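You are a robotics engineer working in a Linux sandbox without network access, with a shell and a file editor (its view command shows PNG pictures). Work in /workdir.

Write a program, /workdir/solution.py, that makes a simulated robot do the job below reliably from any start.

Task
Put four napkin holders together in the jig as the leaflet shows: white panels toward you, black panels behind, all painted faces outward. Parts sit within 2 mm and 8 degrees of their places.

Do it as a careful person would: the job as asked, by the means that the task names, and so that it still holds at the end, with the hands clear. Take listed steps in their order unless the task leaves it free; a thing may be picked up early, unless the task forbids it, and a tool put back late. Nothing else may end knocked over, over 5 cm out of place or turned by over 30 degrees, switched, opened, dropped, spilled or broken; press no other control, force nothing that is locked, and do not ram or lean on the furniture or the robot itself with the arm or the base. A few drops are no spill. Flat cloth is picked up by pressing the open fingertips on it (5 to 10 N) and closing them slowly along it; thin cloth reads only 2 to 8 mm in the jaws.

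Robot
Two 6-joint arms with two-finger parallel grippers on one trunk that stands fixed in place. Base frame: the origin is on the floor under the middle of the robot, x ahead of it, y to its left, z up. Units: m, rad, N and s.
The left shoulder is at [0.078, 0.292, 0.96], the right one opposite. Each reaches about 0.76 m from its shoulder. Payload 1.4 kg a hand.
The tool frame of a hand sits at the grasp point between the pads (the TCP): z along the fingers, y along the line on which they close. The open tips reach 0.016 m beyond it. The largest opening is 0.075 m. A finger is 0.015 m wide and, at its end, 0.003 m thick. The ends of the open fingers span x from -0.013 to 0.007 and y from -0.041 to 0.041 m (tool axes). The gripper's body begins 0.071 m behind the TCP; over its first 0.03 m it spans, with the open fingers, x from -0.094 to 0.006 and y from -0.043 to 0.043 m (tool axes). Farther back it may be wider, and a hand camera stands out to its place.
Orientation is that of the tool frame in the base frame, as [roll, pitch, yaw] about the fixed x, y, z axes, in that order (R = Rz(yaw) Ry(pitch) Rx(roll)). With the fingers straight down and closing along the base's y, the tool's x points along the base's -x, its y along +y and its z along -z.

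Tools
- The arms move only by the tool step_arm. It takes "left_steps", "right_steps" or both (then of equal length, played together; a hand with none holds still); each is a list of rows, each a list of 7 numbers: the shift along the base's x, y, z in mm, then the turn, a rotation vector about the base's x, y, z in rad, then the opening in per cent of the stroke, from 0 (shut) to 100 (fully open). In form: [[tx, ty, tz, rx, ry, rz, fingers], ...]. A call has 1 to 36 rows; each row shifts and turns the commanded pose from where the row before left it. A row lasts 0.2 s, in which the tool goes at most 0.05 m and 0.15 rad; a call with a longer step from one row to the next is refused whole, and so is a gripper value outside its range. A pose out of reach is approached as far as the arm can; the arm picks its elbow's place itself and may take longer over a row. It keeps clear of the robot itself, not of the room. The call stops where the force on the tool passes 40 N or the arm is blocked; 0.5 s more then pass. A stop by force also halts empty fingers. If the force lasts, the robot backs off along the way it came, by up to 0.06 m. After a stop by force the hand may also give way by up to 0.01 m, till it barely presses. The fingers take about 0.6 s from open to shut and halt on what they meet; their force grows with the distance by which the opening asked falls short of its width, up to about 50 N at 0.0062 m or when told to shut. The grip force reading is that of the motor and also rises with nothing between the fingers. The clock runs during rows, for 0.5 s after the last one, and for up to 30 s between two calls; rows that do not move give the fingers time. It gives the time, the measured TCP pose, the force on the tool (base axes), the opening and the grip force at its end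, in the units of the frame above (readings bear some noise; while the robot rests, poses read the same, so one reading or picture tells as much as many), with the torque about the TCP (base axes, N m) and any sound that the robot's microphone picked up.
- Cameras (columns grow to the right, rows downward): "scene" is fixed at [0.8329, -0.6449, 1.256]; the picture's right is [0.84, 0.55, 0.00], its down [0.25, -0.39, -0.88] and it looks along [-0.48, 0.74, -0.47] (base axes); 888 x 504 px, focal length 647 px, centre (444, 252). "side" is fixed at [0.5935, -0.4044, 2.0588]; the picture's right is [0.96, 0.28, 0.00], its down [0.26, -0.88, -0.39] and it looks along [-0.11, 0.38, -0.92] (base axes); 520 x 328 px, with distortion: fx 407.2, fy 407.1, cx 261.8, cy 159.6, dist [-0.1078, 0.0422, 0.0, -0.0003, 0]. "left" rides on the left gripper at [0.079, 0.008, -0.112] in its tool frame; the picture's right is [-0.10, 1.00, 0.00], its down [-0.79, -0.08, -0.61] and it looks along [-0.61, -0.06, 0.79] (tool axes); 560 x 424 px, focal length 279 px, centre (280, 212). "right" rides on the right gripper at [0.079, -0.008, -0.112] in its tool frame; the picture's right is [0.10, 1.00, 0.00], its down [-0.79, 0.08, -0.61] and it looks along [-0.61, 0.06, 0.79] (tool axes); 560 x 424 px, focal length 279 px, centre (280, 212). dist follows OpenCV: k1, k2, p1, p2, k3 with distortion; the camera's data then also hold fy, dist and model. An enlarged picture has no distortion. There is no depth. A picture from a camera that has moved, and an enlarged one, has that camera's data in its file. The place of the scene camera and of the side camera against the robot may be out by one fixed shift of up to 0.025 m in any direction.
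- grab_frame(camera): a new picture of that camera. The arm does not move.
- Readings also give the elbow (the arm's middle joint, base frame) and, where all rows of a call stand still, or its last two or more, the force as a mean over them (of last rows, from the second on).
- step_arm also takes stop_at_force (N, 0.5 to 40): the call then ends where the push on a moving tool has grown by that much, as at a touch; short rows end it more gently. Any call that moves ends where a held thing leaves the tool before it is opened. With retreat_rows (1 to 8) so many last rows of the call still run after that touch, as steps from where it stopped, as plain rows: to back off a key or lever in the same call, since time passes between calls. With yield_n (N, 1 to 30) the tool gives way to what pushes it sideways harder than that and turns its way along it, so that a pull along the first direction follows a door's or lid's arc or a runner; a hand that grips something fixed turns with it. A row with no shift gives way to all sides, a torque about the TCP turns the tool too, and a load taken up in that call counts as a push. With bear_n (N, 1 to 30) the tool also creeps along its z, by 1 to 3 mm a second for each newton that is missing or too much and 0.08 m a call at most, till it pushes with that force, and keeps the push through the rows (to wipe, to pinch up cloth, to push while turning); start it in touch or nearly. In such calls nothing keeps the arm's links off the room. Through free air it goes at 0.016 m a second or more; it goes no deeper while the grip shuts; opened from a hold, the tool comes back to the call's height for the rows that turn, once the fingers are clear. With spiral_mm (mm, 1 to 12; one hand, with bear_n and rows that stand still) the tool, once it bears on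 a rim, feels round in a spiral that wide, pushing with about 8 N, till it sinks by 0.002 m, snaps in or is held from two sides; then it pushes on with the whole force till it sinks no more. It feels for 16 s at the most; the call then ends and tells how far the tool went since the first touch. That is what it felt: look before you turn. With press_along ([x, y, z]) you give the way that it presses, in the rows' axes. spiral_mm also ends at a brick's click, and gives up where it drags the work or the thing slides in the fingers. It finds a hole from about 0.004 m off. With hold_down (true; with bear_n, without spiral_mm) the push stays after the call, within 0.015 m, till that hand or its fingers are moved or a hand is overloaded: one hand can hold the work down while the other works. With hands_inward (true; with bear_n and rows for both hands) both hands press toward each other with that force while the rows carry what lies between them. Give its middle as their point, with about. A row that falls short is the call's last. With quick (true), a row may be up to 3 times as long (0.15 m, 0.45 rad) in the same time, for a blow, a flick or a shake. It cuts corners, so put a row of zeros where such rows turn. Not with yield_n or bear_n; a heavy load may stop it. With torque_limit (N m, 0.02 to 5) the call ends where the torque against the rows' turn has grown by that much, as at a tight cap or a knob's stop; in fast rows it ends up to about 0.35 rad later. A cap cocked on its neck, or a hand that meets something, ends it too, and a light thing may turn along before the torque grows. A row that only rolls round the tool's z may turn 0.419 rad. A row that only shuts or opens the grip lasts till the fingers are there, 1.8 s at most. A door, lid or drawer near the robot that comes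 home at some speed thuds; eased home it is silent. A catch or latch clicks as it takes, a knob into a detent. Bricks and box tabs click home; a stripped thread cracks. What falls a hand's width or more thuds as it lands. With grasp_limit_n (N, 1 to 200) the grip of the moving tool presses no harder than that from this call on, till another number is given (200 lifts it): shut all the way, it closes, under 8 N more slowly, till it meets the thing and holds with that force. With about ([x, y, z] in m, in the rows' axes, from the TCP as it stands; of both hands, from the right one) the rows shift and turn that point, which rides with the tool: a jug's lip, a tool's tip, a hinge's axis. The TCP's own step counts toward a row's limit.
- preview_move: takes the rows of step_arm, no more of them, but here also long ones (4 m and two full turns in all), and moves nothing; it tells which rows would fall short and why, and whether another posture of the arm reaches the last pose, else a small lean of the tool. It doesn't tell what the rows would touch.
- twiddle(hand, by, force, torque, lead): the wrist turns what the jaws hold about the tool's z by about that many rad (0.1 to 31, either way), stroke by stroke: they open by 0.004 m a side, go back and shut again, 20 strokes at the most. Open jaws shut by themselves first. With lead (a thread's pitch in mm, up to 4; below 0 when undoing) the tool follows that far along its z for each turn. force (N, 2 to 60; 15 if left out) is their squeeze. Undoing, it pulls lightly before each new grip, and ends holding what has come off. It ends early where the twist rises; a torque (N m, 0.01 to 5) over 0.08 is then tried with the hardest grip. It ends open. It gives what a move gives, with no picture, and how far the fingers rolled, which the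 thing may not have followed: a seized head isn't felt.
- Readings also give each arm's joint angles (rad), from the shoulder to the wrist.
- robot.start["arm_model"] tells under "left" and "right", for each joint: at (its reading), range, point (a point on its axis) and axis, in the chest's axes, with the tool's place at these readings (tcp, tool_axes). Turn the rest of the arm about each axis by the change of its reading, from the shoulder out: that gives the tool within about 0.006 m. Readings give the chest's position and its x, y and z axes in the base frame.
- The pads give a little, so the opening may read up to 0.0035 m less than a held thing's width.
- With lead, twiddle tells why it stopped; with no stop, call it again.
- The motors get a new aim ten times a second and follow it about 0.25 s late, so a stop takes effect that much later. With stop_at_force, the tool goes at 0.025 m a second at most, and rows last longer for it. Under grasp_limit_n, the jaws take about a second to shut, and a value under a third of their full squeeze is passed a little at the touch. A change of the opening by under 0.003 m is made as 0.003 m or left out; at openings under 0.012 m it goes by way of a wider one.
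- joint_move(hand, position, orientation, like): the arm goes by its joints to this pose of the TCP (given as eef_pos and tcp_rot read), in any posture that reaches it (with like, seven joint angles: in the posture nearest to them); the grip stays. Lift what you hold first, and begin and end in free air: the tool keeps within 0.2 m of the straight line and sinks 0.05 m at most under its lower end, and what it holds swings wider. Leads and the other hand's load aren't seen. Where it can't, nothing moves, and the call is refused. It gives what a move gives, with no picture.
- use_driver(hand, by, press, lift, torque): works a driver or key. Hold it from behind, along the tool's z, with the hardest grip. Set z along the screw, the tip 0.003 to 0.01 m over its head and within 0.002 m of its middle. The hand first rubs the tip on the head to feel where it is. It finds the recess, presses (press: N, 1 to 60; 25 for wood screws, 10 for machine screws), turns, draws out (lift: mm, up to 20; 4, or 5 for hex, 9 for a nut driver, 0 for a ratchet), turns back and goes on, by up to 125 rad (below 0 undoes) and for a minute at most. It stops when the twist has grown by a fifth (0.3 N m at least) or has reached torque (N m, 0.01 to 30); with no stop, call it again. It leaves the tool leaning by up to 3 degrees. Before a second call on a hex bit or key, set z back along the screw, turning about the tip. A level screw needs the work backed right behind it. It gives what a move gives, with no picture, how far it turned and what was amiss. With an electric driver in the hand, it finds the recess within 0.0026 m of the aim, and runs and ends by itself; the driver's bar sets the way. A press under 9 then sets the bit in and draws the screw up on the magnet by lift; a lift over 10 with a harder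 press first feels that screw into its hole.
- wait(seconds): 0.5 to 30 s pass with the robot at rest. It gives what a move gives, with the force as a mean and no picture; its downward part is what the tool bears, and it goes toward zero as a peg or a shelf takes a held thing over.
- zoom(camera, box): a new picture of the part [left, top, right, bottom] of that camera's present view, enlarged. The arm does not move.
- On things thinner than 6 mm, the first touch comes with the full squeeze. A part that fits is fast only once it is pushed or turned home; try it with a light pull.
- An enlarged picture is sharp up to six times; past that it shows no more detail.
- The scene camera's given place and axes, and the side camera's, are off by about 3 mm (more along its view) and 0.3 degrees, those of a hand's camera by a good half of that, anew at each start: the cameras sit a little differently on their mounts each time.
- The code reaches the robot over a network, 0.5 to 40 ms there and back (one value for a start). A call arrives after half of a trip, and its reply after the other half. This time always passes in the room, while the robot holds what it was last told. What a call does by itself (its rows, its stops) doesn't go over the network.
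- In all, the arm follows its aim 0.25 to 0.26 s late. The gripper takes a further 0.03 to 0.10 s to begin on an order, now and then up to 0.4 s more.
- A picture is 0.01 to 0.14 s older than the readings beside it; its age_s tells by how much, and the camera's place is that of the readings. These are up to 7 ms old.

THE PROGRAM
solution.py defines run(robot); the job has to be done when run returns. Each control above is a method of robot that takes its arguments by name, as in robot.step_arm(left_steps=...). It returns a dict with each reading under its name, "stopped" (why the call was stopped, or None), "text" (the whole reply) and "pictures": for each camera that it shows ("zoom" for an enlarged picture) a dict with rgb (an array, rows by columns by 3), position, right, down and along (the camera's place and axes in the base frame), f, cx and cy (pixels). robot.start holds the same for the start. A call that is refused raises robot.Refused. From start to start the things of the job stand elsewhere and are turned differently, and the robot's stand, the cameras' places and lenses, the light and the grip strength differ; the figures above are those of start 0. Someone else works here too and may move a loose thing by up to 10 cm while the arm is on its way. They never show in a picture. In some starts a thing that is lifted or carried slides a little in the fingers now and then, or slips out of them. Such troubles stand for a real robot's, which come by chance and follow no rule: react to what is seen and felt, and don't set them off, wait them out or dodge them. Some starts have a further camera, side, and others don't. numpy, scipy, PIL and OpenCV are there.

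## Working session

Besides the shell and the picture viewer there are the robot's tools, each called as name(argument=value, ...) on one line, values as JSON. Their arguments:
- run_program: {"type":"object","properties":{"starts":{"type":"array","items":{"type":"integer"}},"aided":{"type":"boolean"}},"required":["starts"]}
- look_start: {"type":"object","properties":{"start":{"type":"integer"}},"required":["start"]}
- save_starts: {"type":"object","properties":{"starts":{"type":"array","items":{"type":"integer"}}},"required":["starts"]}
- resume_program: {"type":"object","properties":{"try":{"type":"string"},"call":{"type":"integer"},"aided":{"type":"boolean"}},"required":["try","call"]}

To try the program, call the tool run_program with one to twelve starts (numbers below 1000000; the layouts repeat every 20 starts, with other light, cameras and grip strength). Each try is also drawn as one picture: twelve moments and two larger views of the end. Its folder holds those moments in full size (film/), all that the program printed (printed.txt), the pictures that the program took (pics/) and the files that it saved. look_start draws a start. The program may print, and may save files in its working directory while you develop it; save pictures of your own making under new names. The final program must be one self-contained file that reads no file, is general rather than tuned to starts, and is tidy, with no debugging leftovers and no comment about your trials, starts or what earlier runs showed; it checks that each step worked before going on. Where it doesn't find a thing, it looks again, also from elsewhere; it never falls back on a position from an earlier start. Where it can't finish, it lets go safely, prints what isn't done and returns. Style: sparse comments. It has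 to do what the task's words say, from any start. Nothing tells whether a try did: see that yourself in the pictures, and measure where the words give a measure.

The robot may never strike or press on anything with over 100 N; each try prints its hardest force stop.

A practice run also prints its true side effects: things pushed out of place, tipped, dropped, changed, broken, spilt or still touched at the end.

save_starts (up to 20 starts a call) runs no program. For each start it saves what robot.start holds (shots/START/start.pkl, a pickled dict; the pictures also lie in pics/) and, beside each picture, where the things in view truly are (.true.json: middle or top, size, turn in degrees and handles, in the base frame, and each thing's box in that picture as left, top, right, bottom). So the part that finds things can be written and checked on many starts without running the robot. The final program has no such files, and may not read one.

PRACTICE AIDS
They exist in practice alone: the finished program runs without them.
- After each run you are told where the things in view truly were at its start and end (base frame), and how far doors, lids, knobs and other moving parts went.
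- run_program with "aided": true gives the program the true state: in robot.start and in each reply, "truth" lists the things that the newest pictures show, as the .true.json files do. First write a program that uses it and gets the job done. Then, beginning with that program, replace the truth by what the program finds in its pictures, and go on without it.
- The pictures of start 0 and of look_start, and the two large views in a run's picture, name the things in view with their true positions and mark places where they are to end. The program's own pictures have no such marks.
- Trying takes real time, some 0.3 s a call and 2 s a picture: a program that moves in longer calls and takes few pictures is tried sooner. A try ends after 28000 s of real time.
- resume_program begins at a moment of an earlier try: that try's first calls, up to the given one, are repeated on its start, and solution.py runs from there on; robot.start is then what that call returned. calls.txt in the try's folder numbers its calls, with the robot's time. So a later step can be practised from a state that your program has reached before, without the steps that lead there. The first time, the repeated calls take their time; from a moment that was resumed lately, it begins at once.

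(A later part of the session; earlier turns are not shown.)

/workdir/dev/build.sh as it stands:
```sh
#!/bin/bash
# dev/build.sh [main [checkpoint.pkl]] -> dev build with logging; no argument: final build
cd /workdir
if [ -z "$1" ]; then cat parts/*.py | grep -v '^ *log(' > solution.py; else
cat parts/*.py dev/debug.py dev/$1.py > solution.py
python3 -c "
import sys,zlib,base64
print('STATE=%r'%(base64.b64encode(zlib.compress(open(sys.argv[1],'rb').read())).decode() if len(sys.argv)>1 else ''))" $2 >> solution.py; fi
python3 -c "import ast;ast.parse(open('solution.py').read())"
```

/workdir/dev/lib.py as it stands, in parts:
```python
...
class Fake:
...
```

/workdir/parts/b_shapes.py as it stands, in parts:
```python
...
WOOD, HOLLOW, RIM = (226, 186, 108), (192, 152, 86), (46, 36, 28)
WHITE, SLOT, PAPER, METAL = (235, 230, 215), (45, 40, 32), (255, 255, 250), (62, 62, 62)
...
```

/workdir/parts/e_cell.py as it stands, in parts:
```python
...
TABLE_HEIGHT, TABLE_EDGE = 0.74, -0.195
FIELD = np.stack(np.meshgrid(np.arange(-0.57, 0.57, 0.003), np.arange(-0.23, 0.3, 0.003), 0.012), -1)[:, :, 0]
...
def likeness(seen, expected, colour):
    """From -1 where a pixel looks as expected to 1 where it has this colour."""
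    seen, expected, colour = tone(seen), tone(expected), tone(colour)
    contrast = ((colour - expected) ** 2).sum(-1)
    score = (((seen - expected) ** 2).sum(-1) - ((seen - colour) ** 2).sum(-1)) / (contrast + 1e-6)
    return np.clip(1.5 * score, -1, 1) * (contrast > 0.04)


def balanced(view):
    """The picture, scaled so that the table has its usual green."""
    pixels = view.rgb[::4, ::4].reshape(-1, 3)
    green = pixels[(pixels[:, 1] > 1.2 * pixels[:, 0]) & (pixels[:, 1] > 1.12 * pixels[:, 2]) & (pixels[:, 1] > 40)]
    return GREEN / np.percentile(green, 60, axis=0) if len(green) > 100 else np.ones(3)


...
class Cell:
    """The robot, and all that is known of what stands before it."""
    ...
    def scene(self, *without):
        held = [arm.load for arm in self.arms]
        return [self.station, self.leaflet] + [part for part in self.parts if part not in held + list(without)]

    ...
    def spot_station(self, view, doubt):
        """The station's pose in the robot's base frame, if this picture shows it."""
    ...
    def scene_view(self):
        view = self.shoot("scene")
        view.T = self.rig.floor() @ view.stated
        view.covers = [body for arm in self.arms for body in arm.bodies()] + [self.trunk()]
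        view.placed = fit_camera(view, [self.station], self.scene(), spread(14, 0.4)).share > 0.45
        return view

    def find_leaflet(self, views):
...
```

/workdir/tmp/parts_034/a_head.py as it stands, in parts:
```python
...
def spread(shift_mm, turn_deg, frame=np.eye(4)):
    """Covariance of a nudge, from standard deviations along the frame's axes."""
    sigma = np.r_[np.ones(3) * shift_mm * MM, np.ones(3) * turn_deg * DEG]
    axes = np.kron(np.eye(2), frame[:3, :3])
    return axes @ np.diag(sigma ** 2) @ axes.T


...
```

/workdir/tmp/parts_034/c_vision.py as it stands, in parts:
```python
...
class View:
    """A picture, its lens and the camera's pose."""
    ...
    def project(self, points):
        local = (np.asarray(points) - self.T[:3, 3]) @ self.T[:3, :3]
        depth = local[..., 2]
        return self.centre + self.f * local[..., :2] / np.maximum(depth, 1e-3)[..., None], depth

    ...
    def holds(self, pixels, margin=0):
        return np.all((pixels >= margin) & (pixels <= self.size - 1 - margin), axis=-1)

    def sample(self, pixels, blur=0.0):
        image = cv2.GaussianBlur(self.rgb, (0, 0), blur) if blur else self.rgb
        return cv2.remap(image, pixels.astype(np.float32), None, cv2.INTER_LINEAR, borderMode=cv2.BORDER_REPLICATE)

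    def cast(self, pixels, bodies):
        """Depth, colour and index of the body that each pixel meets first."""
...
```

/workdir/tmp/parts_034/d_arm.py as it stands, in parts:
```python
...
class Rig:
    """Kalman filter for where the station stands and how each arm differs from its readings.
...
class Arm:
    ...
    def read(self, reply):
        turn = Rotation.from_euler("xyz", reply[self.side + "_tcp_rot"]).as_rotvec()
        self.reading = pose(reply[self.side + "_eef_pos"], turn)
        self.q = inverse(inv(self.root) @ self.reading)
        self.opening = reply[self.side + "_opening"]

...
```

```bash
cd /workdir && dev/build.sh && wc -l solution.py && grep -n "log(\|six(\| U)" solution.py; python3 -m pyflakes solution.py 2>&1 | head; cat dev/t_drop.py; cat dev/t_srch.py; cat dev/lib.py; cat dev/debug.py
```

```text
2065 solution.py
921:    r, g, b = np.moveaxis(np.log(np.asarray(rgb) + 10.0), -1, 0)
943:    shade, strength = np.log(image + 15), []
python3.13: No module named pyflakes
exec(open('dev/lib.py').read())
def views_of(run,k,lo,hi):
    job=checkpoint(f'{run}/k{k:04d}.pkl'); cell=job.cell; prepare(cell,int(run.split('start')[1])); P=pics_by_call(run); renew(cell); out=[]
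    for a in cell.arms: a.barred=[]; a.load=None; a.q=a.rest.copy()
    for n,f in P.items():
        c=int(n.strip('lrsz'))
        if lo<=c<=hi and n[0]!='s' and n[-1]!='z':
            arm=cell.arms['lr'.index(n[0])]; arm.other.q=arm.other.rest.copy(); v=replay(cell,arm,f); v.name=n; out.append(v)
    return job,out
if __name__=='__main__':
    ims=[]
    for run,k,lo,hi in eval(sys.argv[1]):
        job,vs=views_of('runs/'+run,k,lo,hi)
        for v in vs[:4]:
            im=np.uint8(v.rgb[...,::-1]).copy(); cv2.putText(im,'%s %s %s'%(run[-3:],v.name,v.placed),(4,20),0,.7,(0,255,255),2); ims.append(cv2.resize(im[:300],None,fx=.75,fy=.75))
        while len(ims)%4: ims.append(ims[0]*0)
    cv2.imwrite('v/m.png',np.vstack([np.hstack(ims[i:i+4]) for i in range(0,len(ims),4)]))
exec(open('dev/lib.py').read())
run=sys.argv[1]; k=int(sys.argv[2]); idx=int(sys.argv[3]); lo,hi=int(sys.argv[4]),int(sys.argv[5])
job=checkpoint(f'{run}/k{k:04d}.pkl'); cell=job.cell; prepare(cell,int(run.split('start')[1])); P=pics_by_call(run); renew(cell)
part=min(cell.loose('base'),key=lambda p:abs(p.T[0,3]*1e3-idx)); ims=[]
for a in cell.arms: a.barred=[]; a.load=None
for n,f in P.items():
    c=int(n.strip('lrsz'))
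    if lo<=c<=hi and n[0]!='s' and n[-1]!='z':
        arm=cell.arms['lr'.index(n[0])]; arm.other.q=arm.other.rest.copy(); v=replay(cell,arm,f)
        px,d=v.project(part.T[:3,3])
        if v.holds(px,-20) and d>0:
            im=wire(v,[part],cell.scene()); cv2.putText(im,'%s %s'%(n,v.placed),(4,20),0,.7,(0,255,255),2); ims.append(cv2.resize(im,None,fx=.7,fy=.7))
while len(ims)%4: ims.append(ims[0]*0)
cv2.imwrite('v/m.png',np.vstack([np.hstack(ims[i:i+4]) for i in range(0,len(ims),4)]))
import glob, json, pickle, sys, time, os
for f in sorted(glob.glob('/workdir/parts/*.py')): exec(open(f).read())
from PIL import Image
np.set_printoptions(precision=2, suppress=True, linewidth=170)
U = np.repeat([1000, 1 / DEG], 3)
def six(T): return gap(np.eye(4), T) * U
def picture(path):
    p = json.load(open(path[:-4] + '.json')); p['rgb'] = np.array(Image.open(path).convert('RGB')); return p
class Fake:
    def __init__(s, start): s.start = pickle.load(open(f'/workdir/shots/{start}/start.pkl', 'rb'))
class Loader(pickle.Unpickler):
    def persistent_load(self, k): return None if k == "robot" else globals()[k]
def _noview(d):
    v = View.__new__(View); v.__dict__.update(d); v.covers = []; v.rgb = np.zeros((v.size[1], v.size[0], 3), np.float32); return v
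def checkpoint(path): return Loader(open(path, 'rb')).load()[0]
def replay(cell, arm, path, locate=True):
    v = View(picture(path)); q = inverse(inv(arm.root) @ v.stated @ inv(inv(arm.reading0) @ arm.lens.stated)); cell.rig.moved(arm, q - arm.q); arm.q = q
    cell.shoot = lambda *a: v; cell.sync()
    return arm.locate() if locate else arm.place_view(v)
def prepare(cell, start):
    s = Fake(start % 20).start
    for arm in cell.arms: arm.reading0 = pose(s[arm.side + '_eef_pos'], Rotation.from_euler('xyz', s[arm.side + '_tcp_rot']).as_rotvec())
@functools.cache
def pic_index(run):
    fs = sorted(glob.glob(f'{run}/pics/*.json')); fs = [f for f in fs if 'true' not in f]
    js = [json.load(open(f)) for f in fs]
    return fs, np.array([[*j['position'], *j['along'], *j['right'], j['f'] / 1e3, j['cx'] / 1e3, j['cy'] / 1e3] for j in js])
def load_fit(run, n):
    views, covers, body, T, scene, prior, share, count = Loader(open(f'{run}/f{n:04d}.pkl', 'rb')).load()
    fs, keys = pic_index(run)
    for v, c in zip(views, covers):
        v.covers = c; d = abs(keys - np.r_[v.stated[:3, 3], v.stated[:3, 2], v.stated[:3, 0], v.f / 1e3, (v.centre + .5) / 1e3]).max(1)
        if d.min() < 3e-4: v.file = fs[d.argmin()]; v.rgb = View(picture(v.file[:-5] + '.png')).rgb
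        else: print('no picture', v.name, d.min())
    return views, body, T, scene, prior, share, count
def wire(view, bodies, scene):
    im = np.clip(view.rgb[..., ::-1], 0, 255).astype(np.uint8).copy()
    for b, col in zip(bodies, [(0, 255, 255), (0, 0, 255), (255, 255, 0), (255, 0, 255)] * 9):
        p, _ = outline(view, b, 4)
        if len(p):
            for x in view.project(p[view.shows(p, scene, .4 * MM)])[0]: cv2.circle(im, tuple(np.rint(x * 16).astype(int)), 12, col, -1, cv2.LINE_AA, 4)
    return im
def pics_by_call(run):
    import re
    names = sorted({n for n in re.findall(r"\b([lrs]\d+z?)\b", open(f'{run}/log.txt').read())}, key=lambda n: int(n.strip('lrsz')))
    fs = [f for f in sorted(glob.glob(f'{run}/pics/*.png'), key=lambda f: int(os.path.basename(f).split('_')[0])) if not os.path.basename(f).startswith('000')]
    eye = json.load(open(glob.glob(f'{run}/pics/*_scene.json')[0]))['position']
    names = [n for n in names if n[0] != 's']; fs = [f for f in fs if norm(np.subtract(json.load(open(f[:-4] + '.json'))['position'], eye)) > .01]
    assert len(names) == len(fs), (len(names), len(fs))
    return dict(zip(names, fs))
def prepare(cell, start):
    s = Fake(start % 20).start
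    for arm in cell.arms: arm.nominal = inv(pose(s[arm.side + '_eef_pos'], Rotation.from_euler('xyz', s[arm.side + '_tcp_rot']).as_rotvec())) @ View(s['pictures'][arm.side]).stated
def replay(cell, arm, path, locate=True):
    v = View(picture(path)); q = inverse(inv(arm.root) @ v.stated @ inv(arm.nominal)); cell.rig.moved(arm, q - arm.q); arm.q = q
    cell.shoot = lambda *a: v; cell.sync()
    return arm.locate() if locate else arm.place_view(v)
def draw(view, targets, scene, spacing=5):
    im = np.clip(view.rgb[..., ::-1], 0, 255).astype(np.uint8).copy(); im = cv2.resize(im, None, fx=3, fy=3, interpolation=cv2.INTER_CUBIC)
    e = Edges(view, targets, scene, 3, spacing)
    if len(e.points):
        for p, a, b in zip(e.pixels, *e.peaks()):
            cv2.circle(im, tuple(np.rint((p * 3 + 1) * 16).astype(int)), 32, (255, 255, 0) if b > .3 and abs(a) < 1 else (255, 0, 0) if b > .3 else (0, 0, 255), -1, cv2.LINE_AA, 4)
    return im
def crop(im, view, body, size=480):
    c = view.project(carry(body.T, body.corners).mean(0))[0] * 3; x, y = np.clip(c - size / 2, 0, np.array(im.shape[1::-1]) - size).astype(int)
    return im[y:y + size, x:x + size]
def renew(cell):
    for b in cell.parts: b.solids = SHAPES[b.kind]
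    cell.station.solids = station_solids(); cell.leaflet.solids = leaflet_solids()

# ---- dev only
import pickle, time, sys, traceback
np.set_printoptions(precision=2, suppress=True, linewidth=170)
U = np.repeat([1000, 1 / DEG], 3)
LOG = open("log.txt", "w"); CLOCK = [0, 0]; NPIC = [0]; DUMP = dict(fits=False)
SETBACKS = []
def log(*a):
    if a[0] == "SETBACK": SETBACKS.append("c%d %s" % (CLOCK[1], str(a[1])[:60]))
    print("%6.1f c%d" % tuple(CLOCK), *a, file=LOG, flush=True)
def six(T): return gap(np.eye(4), T) * U
def draw(view, targets, scene):
    im = np.clip(view.rgb[..., ::-1], 0, 255).astype(np.uint8).copy()
    e = Edges(view, targets, scene, 3, 7)
    if len(e.points):
        for p, a, b in zip(e.pixels, *e.peaks()):
            cv2.circle(im, tuple(np.rint(p * 16).astype(int)), 16, (255, 255, 0) if b > .3 and abs(a) < 1 else (0, 0, 255), -1, cv2.LINE_AA, 4)
    if view.covers:
        g = np.stack(np.meshgrid(np.arange(0, view.size[0], 4.), np.arange(0, view.size[1], 4.)), -1)
        for c in cv2.findContours((view.cast(g, view.covers)[2] >= 0).astype(np.uint8), cv2.RETR_LIST, cv2.CHAIN_APPROX_SIMPLE)[0]:
            cv2.polylines(im, [(c * 4).astype(np.int32)], True, (255, 0, 255), 1)
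    return im
def dump(view, targets, scene, tag=""):
    NPIC[0] += 1; cv2.imwrite("o%03d.jpg" % NPIC[0], draw(view, targets, scene)); return "o%03d" % NPIC[0]
_fit_camera, _fit_body, _note, _shoot = fit_camera, fit_body, Cell.note, Cell.shoot
def fit_camera(view, targets, scene, prior):
    views = [view]; T = view.T; r = _fit_camera(view, targets, scene, prior)
    log("  cam", views[0].name, "%.2f %d" % (r.share, r.count), gap(T, views[0].T) * U, dump(views[0], targets, scene) if DUMP["fits"] or r.share < .5 else ""); return r
def fit_body(views, body, scene, prior):
    T = body.T; r = _fit_body(views, body, scene, prior); sc = scene if body in scene else scene + [body]
    if hasattr(body, "kind"):
        with open("f%04d.pkl" % (NPIC[0] + 1), "wb") as f: _P(f).dump((views, [v.covers for v in views], body, T, scene, prior, r.share, r.count))
    log("  fit", getattr(body, "kind", "-"), [v.name for v in views], "%.2f %d" % (r.share, r.count), "moved", gap(T, body.T) * U, "at", six(body.T), *([dump(v, [body], sc) for v in views] if DUMP["fits"] else [])); return r
def note(self, reply):
    CLOCK[0] = reply["time_s"]; CLOCK[1] += 1; self.reply = reply; _note(self, reply)
    if reply["stopped"]: log("  STOP", reply["stopped"][:150])
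def shoot(self, camera, box=None):
    CLOCK[1] += 1; v = _shoot(self, camera, box); v.name = camera[0] + str(CLOCK[1]) + ("z" if box is not None else ""); return v
Cell.note, Cell.shoot, View.name = note, shoot, "start"
_step = Arm.step
def step(self, rows, **o):
    T = self.tool if self.cell.rig else np.eye(4); rows = np.array(rows); r = _step(self, rows, **o); R = self.cell.rig.floor()[:3, :3] if self.cell.rig else np.eye(3); p = self.cell.reply
    log(" ", self.side[0], len(rows), "cmd", (np.kron(np.eye(2), R) @ rows.sum(0) * U).round(1), "got", (gap(T, self.tool if self.cell.rig else T) * U).round(1), "F", (R @ p[self.side + "_ft_force"]).round(), "open %.1f" % (self.opening * 1e3), o or ""); return r
Arm.step = step
def _step2(self, rows, **o):
    r = step(self, rows, **o)
    if "bear_n" in o: log("  TEXT", self.cell.reply["text"].split("time_s")[0][:330].replace("\n", " "), "...", self.cell.reply["text"][-200:].replace("\n", " "))
    return r
Arm.step = _step2
class _P(pickle.Pickler):
    def persistent_id(self, o):
        if (isinstance(o, type) or o is _noview) and globals().get(o.__name__) is o and o.__module__ == View.__module__: return o.__name__
        return "robot" if o is ROBOT[0] else None
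    def reducer_override(self, o):
        if isinstance(o, View): return (_noview, ({k: v for k, v in o.__dict__.items() if k not in ("rgb", "covers")},))
        return NotImplemented
def _noview(d):
    v = View.__new__(View); v.__dict__.update(d); v.covers = []; v.rgb = np.zeros((v.size[1], v.size[0], 3), np.float32); return v
class _U(pickle.Unpickler):
    def persistent_load(self, k): return ROBOT[0] if k == "robot" else globals()[k]
ROBOT = [None]
def checkpoint(job):
    reply = job.cell.__dict__.pop("reply", None)
    with open("k%04d.pkl" % CLOCK[1], "wb") as f: _P(f).dump((job, list(CLOCK)))
    job.cell.reply = reply; log("CHECKPOINT")
def restore(text):
    import base64, io, zlib
    job, CLOCK[:] = _U(io.BytesIO(zlib.decompress(base64.b64decode(text)))).load(); return job
def _wrap(cls, name):
    f = getattr(cls, name)
    def g(self, *a, **k):
        checkpoint(self); log(name.upper(), *[getattr(x, "side", getattr(x, "kind", "")) for x in a]); return f(self, *a, **k)
    setattr(cls, name, g)
for _n in ("pick", "insert", "hand_over", "lay_down", "drag", "inspect", "right"):
    if hasattr(Job, _n): _wrap(Job, _n)
```

run_program(starts=[126,127,128])

```text
start 126: the program ran to its end; ended at 1585 s after 891 calls; force stops 0; side effects: none; picture: runs/036_start126/film.png
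truly, at the start (base frame, m): white panel middle [0.257, 0.158, 0.783], turned -45.0 degrees; white panel middle [0.291, 0.192, 0.783], turned -45.0 degrees; white panel middle [0.325, 0.226, 0.783], turned -45.0 degrees; white panel middle [0.358, 0.26, 0.783], turned -45.0 degrees; white base middle [0.277, 0.419, 0.743], turned 151.0 degrees; white base middle [0.238, 0.344, 0.758], turned -47.0 degrees; black panel middle [0.582, -0.168, 0.783], turned -45.0 degrees; black panel middle [0.616, -0.134, 0.783], turned -45.0 degrees; black panel middle [0.649, -0.1, 0.783], turned -45.0 degrees; black panel middle [0.683, -0.066, 0.783], turned -45.0 degrees; white base middle [0.667, -0.25, 0.756], turned 142.0 degrees; white base middle [0.487, -0.169, 0.743], turned -145.0 degrees; leaflet middle [0.567, 0.269, 0.873], turned -51.0 degrees
truly, at the end (base frame, m): white panel middle [0.443, 0.108, 0.789], turned -45.0 degrees; white panel middle [0.534, 0.019, 0.789], turned -45.0 degrees; white panel middle [0.378, 0.044, 0.789], turned -45.0 degrees; white panel middle [0.47, -0.046, 0.789], turned -45.0 degrees; white base middle [0.393, 0.058, 0.755], turned 135.0 degrees; white base middle [0.457, 0.123, 0.755], turned -45.0 degrees; black panel middle [0.407, 0.073, 0.789], turned 135.0 degrees; black panel middle [0.498, -0.018, 0.789], turned 135.0 degrees; black panel middle [0.563, 0.048, 0.789], turned 135.0 degrees; black panel middle [0.472, 0.137, 0.789], turned 135.0 degrees; white base middle [0.548, 0.033, 0.755], turned 135.0 degrees; white base middle [0.484, -0.032, 0.755], turned 135.0 degrees; leaflet middle [0.567, 0.269, 0.873], turned -51.0 degrees
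The four napkin holders are put together.

start 127: the program ran to its end; ended at 1245 s after 698 calls; force stops 0; side effects: none; picture: runs/036_start127/film.png
truly, at the start (base frame, m): white panel middle [0.393, -0.07, 0.783], turned -90.0 degrees; white panel middle [0.441, -0.07, 0.783], turned -90.0 degrees; white panel middle [0.489, -0.07, 0.783], turned -90.0 degrees; white panel middle [0.537, -0.07, 0.783], turned -90.0 degrees; white base middle [0.602, 0.063, 0.743], turned -111.0 degrees; white base middle [0.511, 0.075, 0.758], turned -92.0 degrees; black panel middle [0.392, -0.53, 0.783], turned -90.0 degrees; black panel middle [0.44, -0.53, 0.783], turned -90.0 degrees; black panel middle [0.488, -0.53, 0.783], turned -90.0 degrees; black panel middle [0.536, -0.53, 0.783], turned -90.0 degrees; white base middle [0.415, -0.758, 0.751], turned -91.0 degrees; white base middle [0.59, -0.693, 0.751], turned -169.0 degrees
truly, at the end (base frame, m): white panel middle [0.491, -0.236, 0.789], turned -91.0 degrees; white panel middle [0.491, -0.364, 0.789], turned -90.0 degrees; white panel middle [0.399, -0.236, 0.789], turned -90.0 degrees; white panel middle [0.399, -0.363, 0.789], turned -90.0 degrees; white base middle [0.419, -0.364, 0.755], turned -90.0 degrees; white base middle [0.419, -0.236, 0.755], turned -90.0 degrees; black panel middle [0.439, -0.364, 0.789], turned 91.0 degrees; black panel middle [0.44, -0.236, 0.789], turned 89.0 degrees; black panel middle [0.531, -0.364, 0.789], turned 90.0 degrees; black panel middle [0.531, -0.236, 0.789], turned 89.0 degrees; white base middle [0.511, -0.236, 0.755], turned 89.0 degrees; white base middle [0.511, -0.364, 0.755], turned 90.0 degrees
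The four napkin holders are put together.

start 128: the program ran to its end; ended at 1616 s after 896 calls; force stops 2, the hardest at 40 N; side effects: none; picture: runs/036_start128/film.png
truly, at the start (base frame, m): white panel middle [0.221, 0.193, 0.783], turned -45.0 degrees; white panel middle [0.255, 0.227, 0.783], turned -45.0 degrees; white panel middle [0.289, 0.261, 0.783], turned -45.0 degrees; white panel middle [0.323, 0.295, 0.783], turned -45.0 degrees; white base middle [0.307, 0.067, 0.757], turned -162.0 degrees; white base middle [0.302, 0.396, 0.743], turned -46.0 degrees; black panel middle [0.546, -0.132, 0.783], turned -45.0 degrees; black panel middle [0.58, -0.098, 0.783], turned -45.0 degrees; black panel middle [0.614, -0.064, 0.783], turned -45.0 degrees; black panel middle [0.648, -0.031, 0.783], turned -45.0 degrees; white base middle [0.443, 0.033, 0.759], turned 170.0 degrees; white base middle [0.731, -0.105, 0.757], turned -145.0 degrees; leaflet middle [0.591, 0.261, 0.873], turned -50.0 degrees
truly, at the end (base frame, m): white panel middle [0.408, 0.145, 0.789], turned -45.0 degrees; white panel middle [0.343, 0.081, 0.789], turned -45.0 degrees; white panel middle [0.499, 0.054, 0.789], turned -45.0 degrees; white panel middle [0.435, -0.011, 0.789], turned -45.0 degrees; white base middle [0.357, 0.095, 0.755], turned 135.0 degrees; white base middle [0.448, 0.004, 0.755], turned -45.0 degrees; black panel middle [0.463, 0.018, 0.789], turned 135.0 degrees; black panel middle [0.372, 0.109, 0.789], turned 135.0 degrees; black panel middle [0.528, 0.084, 0.789], turned 135.0 degrees; black panel middle [0.437, 0.174, 0.789], turned 135.0 degrees; white base middle [0.422, 0.16, 0.755], turned 135.0 degrees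; white base middle [0.513, 0.069, 0.755], turned 135.0 degrees; leaflet middle [0.591, 0.261, 0.873], turned -50.0 degrees
The four napkin holders are put together.
```

```bash
cd /workdir; ls runs/036_start128 | head; grep -n -i "stop\|force" runs/036_start128/calls.txt | grep -v stop_at_force | head; head -5 runs/036_start128/calls.txt; cat dev/score.py; cat dev/main_d.py dev/main_t.py
```

```text
calls.txt
film
film.png
pics
printed.txt
solution.py
1 0.5 s grab_frame
2 4.2 s step_arm
3 11.9 s step_arm
4 14.6 s step_arm
5 14.6 s grab_frame
"""python3 dev/score.py < pasted truth lines"""
import re,sys,numpy as np,math
txt=sys.stdin.read()
def parse(l): return [(k,np.array(eval(p)),float(a)) for k,p,a in re.findall(r'(white panel|black panel|white base) middle (\[[^\]]*\]), turned (-?[\d.]+)',l)]
for blk in txt.strip().split('\n'):
    name,c,rest=blk.split('|'); cx,cy,yaw=eval(c); yaw=math.radians(yaw)
    R=np.array([[math.cos(yaw),math.sin(yaw)],[-math.sin(yaw),math.cos(yaw)]])
    out=[]
    for k,p in zip('wwwwBBbbbbBB',np.array(eval(rest)).reshape(-1,2)):
        u,v=R@(p-[cx,cy]); vs=dict(w=[26,-66],b=[66,-26],B=[46,-46])[k]
        du=u-np.sign(u)*64; dv=min((v-x for x in vs),key=abs); out.append('%s(%.1f,%.1f)'%(k,du,dv))
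    print(name,' '.join(out))
DROP=dict(p=.07,rng=None,last=-1,n=0)
_step3=Arm.step
def step3(self,rows,**o):
    rows=np.array(rows); rng=DROP["rng"]; part=self.load
    if part is not None and self.other.load is None and len(rows)>4 and not o and CLOCK[1]>DROP["last"] and part.T[2,3]>.03 and rng.uniform()<DROP["p"]:
        k=rng.integers(1,len(rows)-2); _step3(self,rows[:k]); DROP["last"]=CLOCK[1]+45
        log("SETBACK","DROP %s at %s"%(part.kind,six(part.T).round()[:3]))
        self.asked=min(self.width+.014,STROKE); _step3(self,rows[k:k+2]); self.asked=0
        return _step3(self,np.zeros((3,6)))
    return _step3(self,rows,**o)
Arm.step=step3
_search=Cell.search
def search(self,h):
    checkpoint(JOB[0]); log("SEARCH"); before=list(self.parts)
    try: _search(self,h)
    except Setback:
        DROP["n"]+=1
        if DROP["n"]>1: raise RuntimeError("not found")
        raise
    DROP["n"]=0
    for p in self.parts:
        if p not in before:
            log("FOUND",p.kind,six(p.T),"up %.2f"%p.top[2,2])
            v=self.shoot("scene"); v.T=self.rig.floor()@v.stated
            cv2.imwrite("found%04d.jpg"%CLOCK[1],self.shoot("scene",v.box(carry(p.T,p.corners),220)).rgb[::2,::2,::-1])
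Cell.search=search
JOB=[None]
def run(robot):
    DUMP["fits"]=True; ROBOT[0]=robot; DROP["rng"]=np.random.default_rng(int(abs(robot.start["left_eef_pos"][0])*1e4)+SEED)
    t=time.process_time()
    JOB[0]=job=restore(STATE) if STATE else Job(robot); cell=job.cell
    try:
        if not STATE: cell.survey()
        job.work()
        print("DONE")
    except Setback as e: print("GAVE UP",e)
    except Exception: traceback.print_exc()
    if cell.rig: job.leave()
    print("cpu %.0f"%(time.process_time()-t), "setbacks:", SETBACKS)
SEED=0
def run(robot):
    DUMP["fits"]=DUMPALL; ROBOT[0]=robot
    t=time.process_time()
    job=restore(STATE) if STATE else Job(robot); cell=job.cell
    try:
        if not STATE: cell.survey()
        job.work()
        print("DONE")
    except Setback as e: print("GAVE UP",e)
    except Exception: traceback.print_exc()
    if cell.rig: job.leave()
    print("cpu %.0f"%(time.process_time()-t), "setbacks:", SETBACKS)
DUMPALL=True
```

View /workdir/runs/036_start128/film.png

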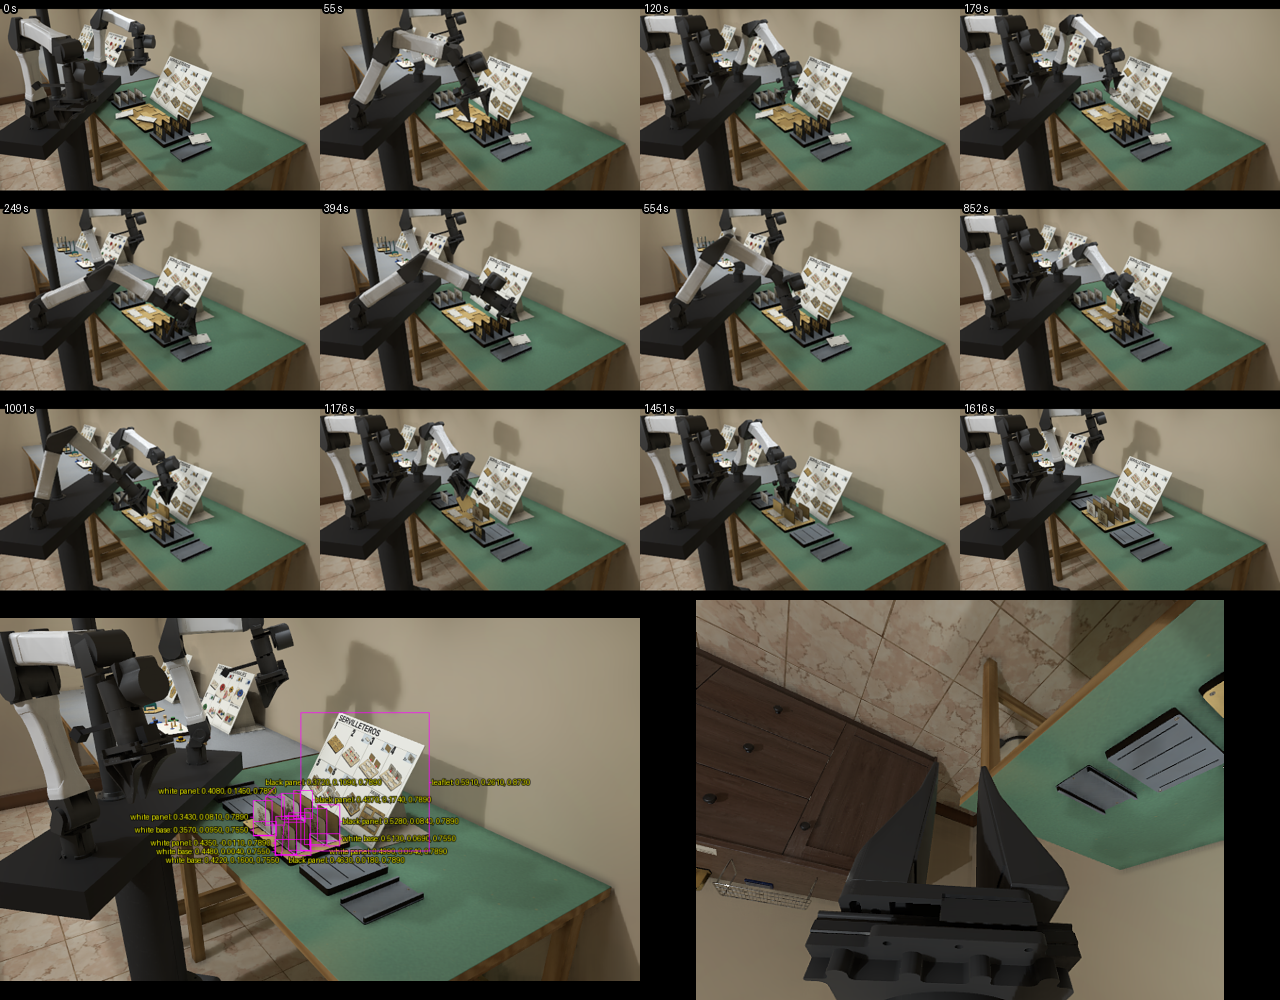

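```bash
cd /workdir && for r in runs/023* runs/027* runs/031* runs/035*; do echo "== $r $(tail -1 $r/printed.txt | cut -c1-600)"; done; grep -l "left the tool\|leaves the tool\|slip" runs/*/log.txt; grep -h "STOP" runs/*/log.txt | sed 's/^ *[0-9.]* c[0-9]* *//' | sed 's/[0-9.]\+/N/g' | sort | uniq -c | sort -rn | head -20
```

```text
== runs/023_start100 cpu 111 setbacks: ['c245 the black part is not to be made out in the hand', 'c258 the black part is not to be made out in the hand', 'c274 the black part is not to be made out in the hand', 'c686 the black part is not to be made out in the hand', 'c701 the black part is not to be made out in the hand']
== runs/023_start101 cpu 104 setbacks: []
== runs/023_start107 cpu 112 setbacks: []
== runs/023_start109 cpu 142 setbacks: ['c160 a base part is no longer where it was', 'c248 the black part is not to be made out in the hand', 'c260 the black part is not to be made out in the hand', 'c271 the black part is not to be made out in the hand', 'c387 the black part is not to be made out in the hand', 'c401 the black part is not to be made out in the hand', 'c414 the black part is not to be made out in the hand', 'c428 the black part is not to be made out in the hand', 'c444 the black part is not to be made out in the hand', 'c666 the black part is not to be made out in the hand', 'c678 the black part l
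== runs/023_start112 cpu 169 setbacks: ['c97 the base part does not go in', 'c148 a base part is no longer where it was', 'c209 a base part is no longer where it was', 'c461 the black part is not to be made out in the hand', 'c501 the black part is not to be made out in the hand', 'c516 the black part is not to be made out in the hand', 'c532 the black part is not to be made out in the hand', 'c544 the black part is not to be made out in the hand', 'c558 the black part is not to be made out in the hand']
== runs/023_start115 cpu 194 setbacks: ['c76 the base part does not go in', 'c404 the black part is not to be made out in the hand', 'c416 the black part is not to be made out in the hand', 'c428 the black part is not to be made out in the hand', 'c439 the black part is not to be made out in the hand', 'c453 the black part is not to be made out in the hand', 'c527 a black part is not to be found', 'c576 a black part is not to be found', 'c622 a black part is not to be found', 'c673 a black part is not to be found', 'c724 a black part is not to be found', 'c773 a black part is not to be found', 'c825 a black part i
== runs/027_start102 cpu 180 setbacks: ['c110 a base part is no longer where it was', 'c184 a base part is no longer where it was', 'c226 a base part is no longer where it was', 'c259 a base part is no longer where it was', 'c618 the right arm was stopped on its way: stopped in row 4 (righ', 'c925 no free way for the left arm']
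== runs/027_start103 cpu 126 setbacks: ['c73 a base part is not to be found']
== runs/027_start104 cpu 80 setbacks: ['c94 a base part is no longer where it was', 'c315 a black part lies out of reach', 'c315 a black part lies out of reach', 'c315 a black part lies out of reach', 'c315 a black part lies out of reach', 'c315 a black part lies out of reach', 'c315 a black part lies out of reach', 'c315 a black part lies out of reach', 'c315 a black part lies out of reach', 'c315 a black part lies out of reach', 'c315 a black part lies out of reach', 'c315 a black part lies out of reach', 'c315 a black part lies out of reach', 'c315 a black part lies out of reach', 'c315 a black part lies out of
== runs/027_start105 cpu 65 setbacks: ['c151 a base part is no longer where it was', 'c180 the left hand did not get the base part', 'c185 a base part is no longer where it was', 'c210 the left hand did not get the base part', 'c231 the left hand did not get the base part', 'c251 the left hand did not get the base part', 'c271 the left hand did not get the base part', 'c291 the left hand did not get the base part', 'c311 the left hand did not get the base part', 'c332 the left hand did not get the base part', 'c337 a base part is no longer where it was', 'c359 the left hand did not get the base part', 'c380 the le
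== runs/027_start106 cpu 78 setbacks: ['c311 a black part lies out of reach', 'c312 a black part lies out of reach', 'c312 a black part lies out of reach', 'c312 a black part lies out of reach', 'c312 a black part lies out of reach', 'c312 a black part lies out of reach', 'c312 a black part lies out of reach', 'c312 a black part lies out of reach', 'c312 a black part lies out of reach', 'c312 a black part lies out of reach', 'c312 a black part lies out of reach', 'c312 a black part lies out of reach', 'c312 a black part lies out of reach', 'c312 a black part lies out of reach', 'c312 a black part lies out of reach
== runs/027_start108 cpu 117 setbacks: ['c242 a base part is no longer where it was']
== runs/031_start110 cpu 110 setbacks: []
== runs/031_start111 cpu 361 setbacks: ['c359 a black part is no longer where it was', 'c413 a black part is not to be found', 'c461 a black part is not to be found', 'c512 a black part is not to be found', 'c558 a black part is not to be found', 'c605 a black part is not to be found', 'c659 a black part is not to be found', 'c708 a black part is not to be found', 'c743 a black part is not to be found', 'c805 a black part is not to be found', 'c849 a black part is not to be found', 'c887 a black part is not to be found', 'c935 a black part is not to be found', 'c980 a black part is not to be found', 'c1027 a black
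== runs/031_start113 cpu 104 setbacks: []
== runs/031_start116 cpu 117 setbacks: []
== runs/031_start117 cpu 131 setbacks: ['c664 the black part is not to be made out in the hand', 'c673 the black part is not to be made out in the hand', 'c681 the black part is not to be made out in the hand', 'c689 the black part is not to be made out in the hand', 'c697 the black part is not to be made out in the hand']
== runs/031_start119 cpu 155 setbacks: ['c128 the left hand did not get the base part', 'c137 the left arm is held back', 'c154 the left hand did not get the base part', 'c168 the left hand did not get the base part', 'c183 the left hand did not get the base part']
== runs/035_start120 cpu 92 setbacks: []
== runs/035_start121 cpu 207 setbacks: ['c79 a base part is not to be found', 'c99 a base part is no longer where it was', 'c201 a base part is no longer where it was', 'c215 a base part is no longer where it was']
== runs/035_start122 cpu 145 setbacks: ['c44 a base part is no longer where it was', 'c603 the left hand has no view of it']
== runs/035_start123 cpu 114 setbacks: []
== runs/035_start124 cpu 133 setbacks: []
== runs/035_start125 cpu 197 setbacks: ['c75 a base part is not to be found']
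      6 STOP stopped in row N (right hand): the force on the tool passed its limit at N N (the readings are from after the stop); the commanded pose is now the me
      2 STOP stopped in row N (left hand): the force on the tool passed its limit at N N (the readings are from after the stop); the commanded pose is now the mea
      2 STOP stopped in row N (left hand): the force on the tool passed its limit at N N (the readings are from after the stop); the commanded pose is now the me
      1 STOP stopped in row N (right hand): the force on the tool changed by as much as was asked; the commanded pose now lies on the row's line, as far along as t
```

```bash
cd /workdir && cp -r parts tmp/parts_036 && cat dev/ed.py && cat > dev/t_hint.py <<'EOF'
exec(open('dev/lib.py').read())
def signs(cell, view):
    pixels, depth = view.project(FIELD)
    met, expected, owner = view.cast(pixels, cell.scene() + view.covers)
    visible = view.holds(pixels) & (depth > 0) & (owner < len(cell.scene())) & (owner != 1) & (met > depth - 0.03)
    seen = view.sample(pixels) * balanced(view)
    return visible, seen, [likeness(seen, expected, c) * visible for c in (WHITE, WOOD)]
ims=[]
for s in eval(sys.argv[1]):
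    r=Fake(s); cell=Cell(r); r.grab_frame=lambda camera:r.start
    st=cell.spot_station(View(r.start["pictures"]["scene"]), spread(12, (0.4, 0.4, 2)))
    if st is None: print(s,'none'); continue
    cell.rig=Rig(st,False); v=cell.scene_view(); cell.find_leaflet([v])
    vis,seen,sc=signs(cell,v)
    h=np.max([cv2.erode(np.float32(x),np.ones((5,5))) for x in sc],0).clip(0)*(FIELD[...,1]>TABLE_EDGE+.01)
    im=np.clip(seen[...,::-1]*(.4+.6*vis[...,None]),0,255).astype(np.uint8); im[h>.5]=(255,0,255)
    im=im[::-1].copy(); cv2.putText(im,'%d %s'%(s,v.placed),(4,20),0,.6,(0,255,255),2); ims.append(im)
while len(ims)%4: ims.append(ims[0]*0)
cv2.imwrite('v/m.png',np.vstack([np.hstack(ims[i:i+4]) for i in range(0,len(ims),4)]))
EOF
python3 dev/t_hint.py "range(20)"
```

```text
A_,B,C,D,E_,F,G=['parts/'+n+'.py' for n in 'a_head b_shapes c_vision d_arm e_cell f_plan g_job'.split()]
def sub(f,a,b,n=1):
    s=open(f).read(); assert s.count(a)>=1,(f,a); open(f,'w').write(s.replace(a,b) if n==0 else s.replace(a,b,n))
def between(f,a,b,new):
    s=open(f).read(); i=s.index(a); j=s.index(b,i) if b else len(s); open(f,'w').write(s[:i]+new+s[j:])
1 none
```

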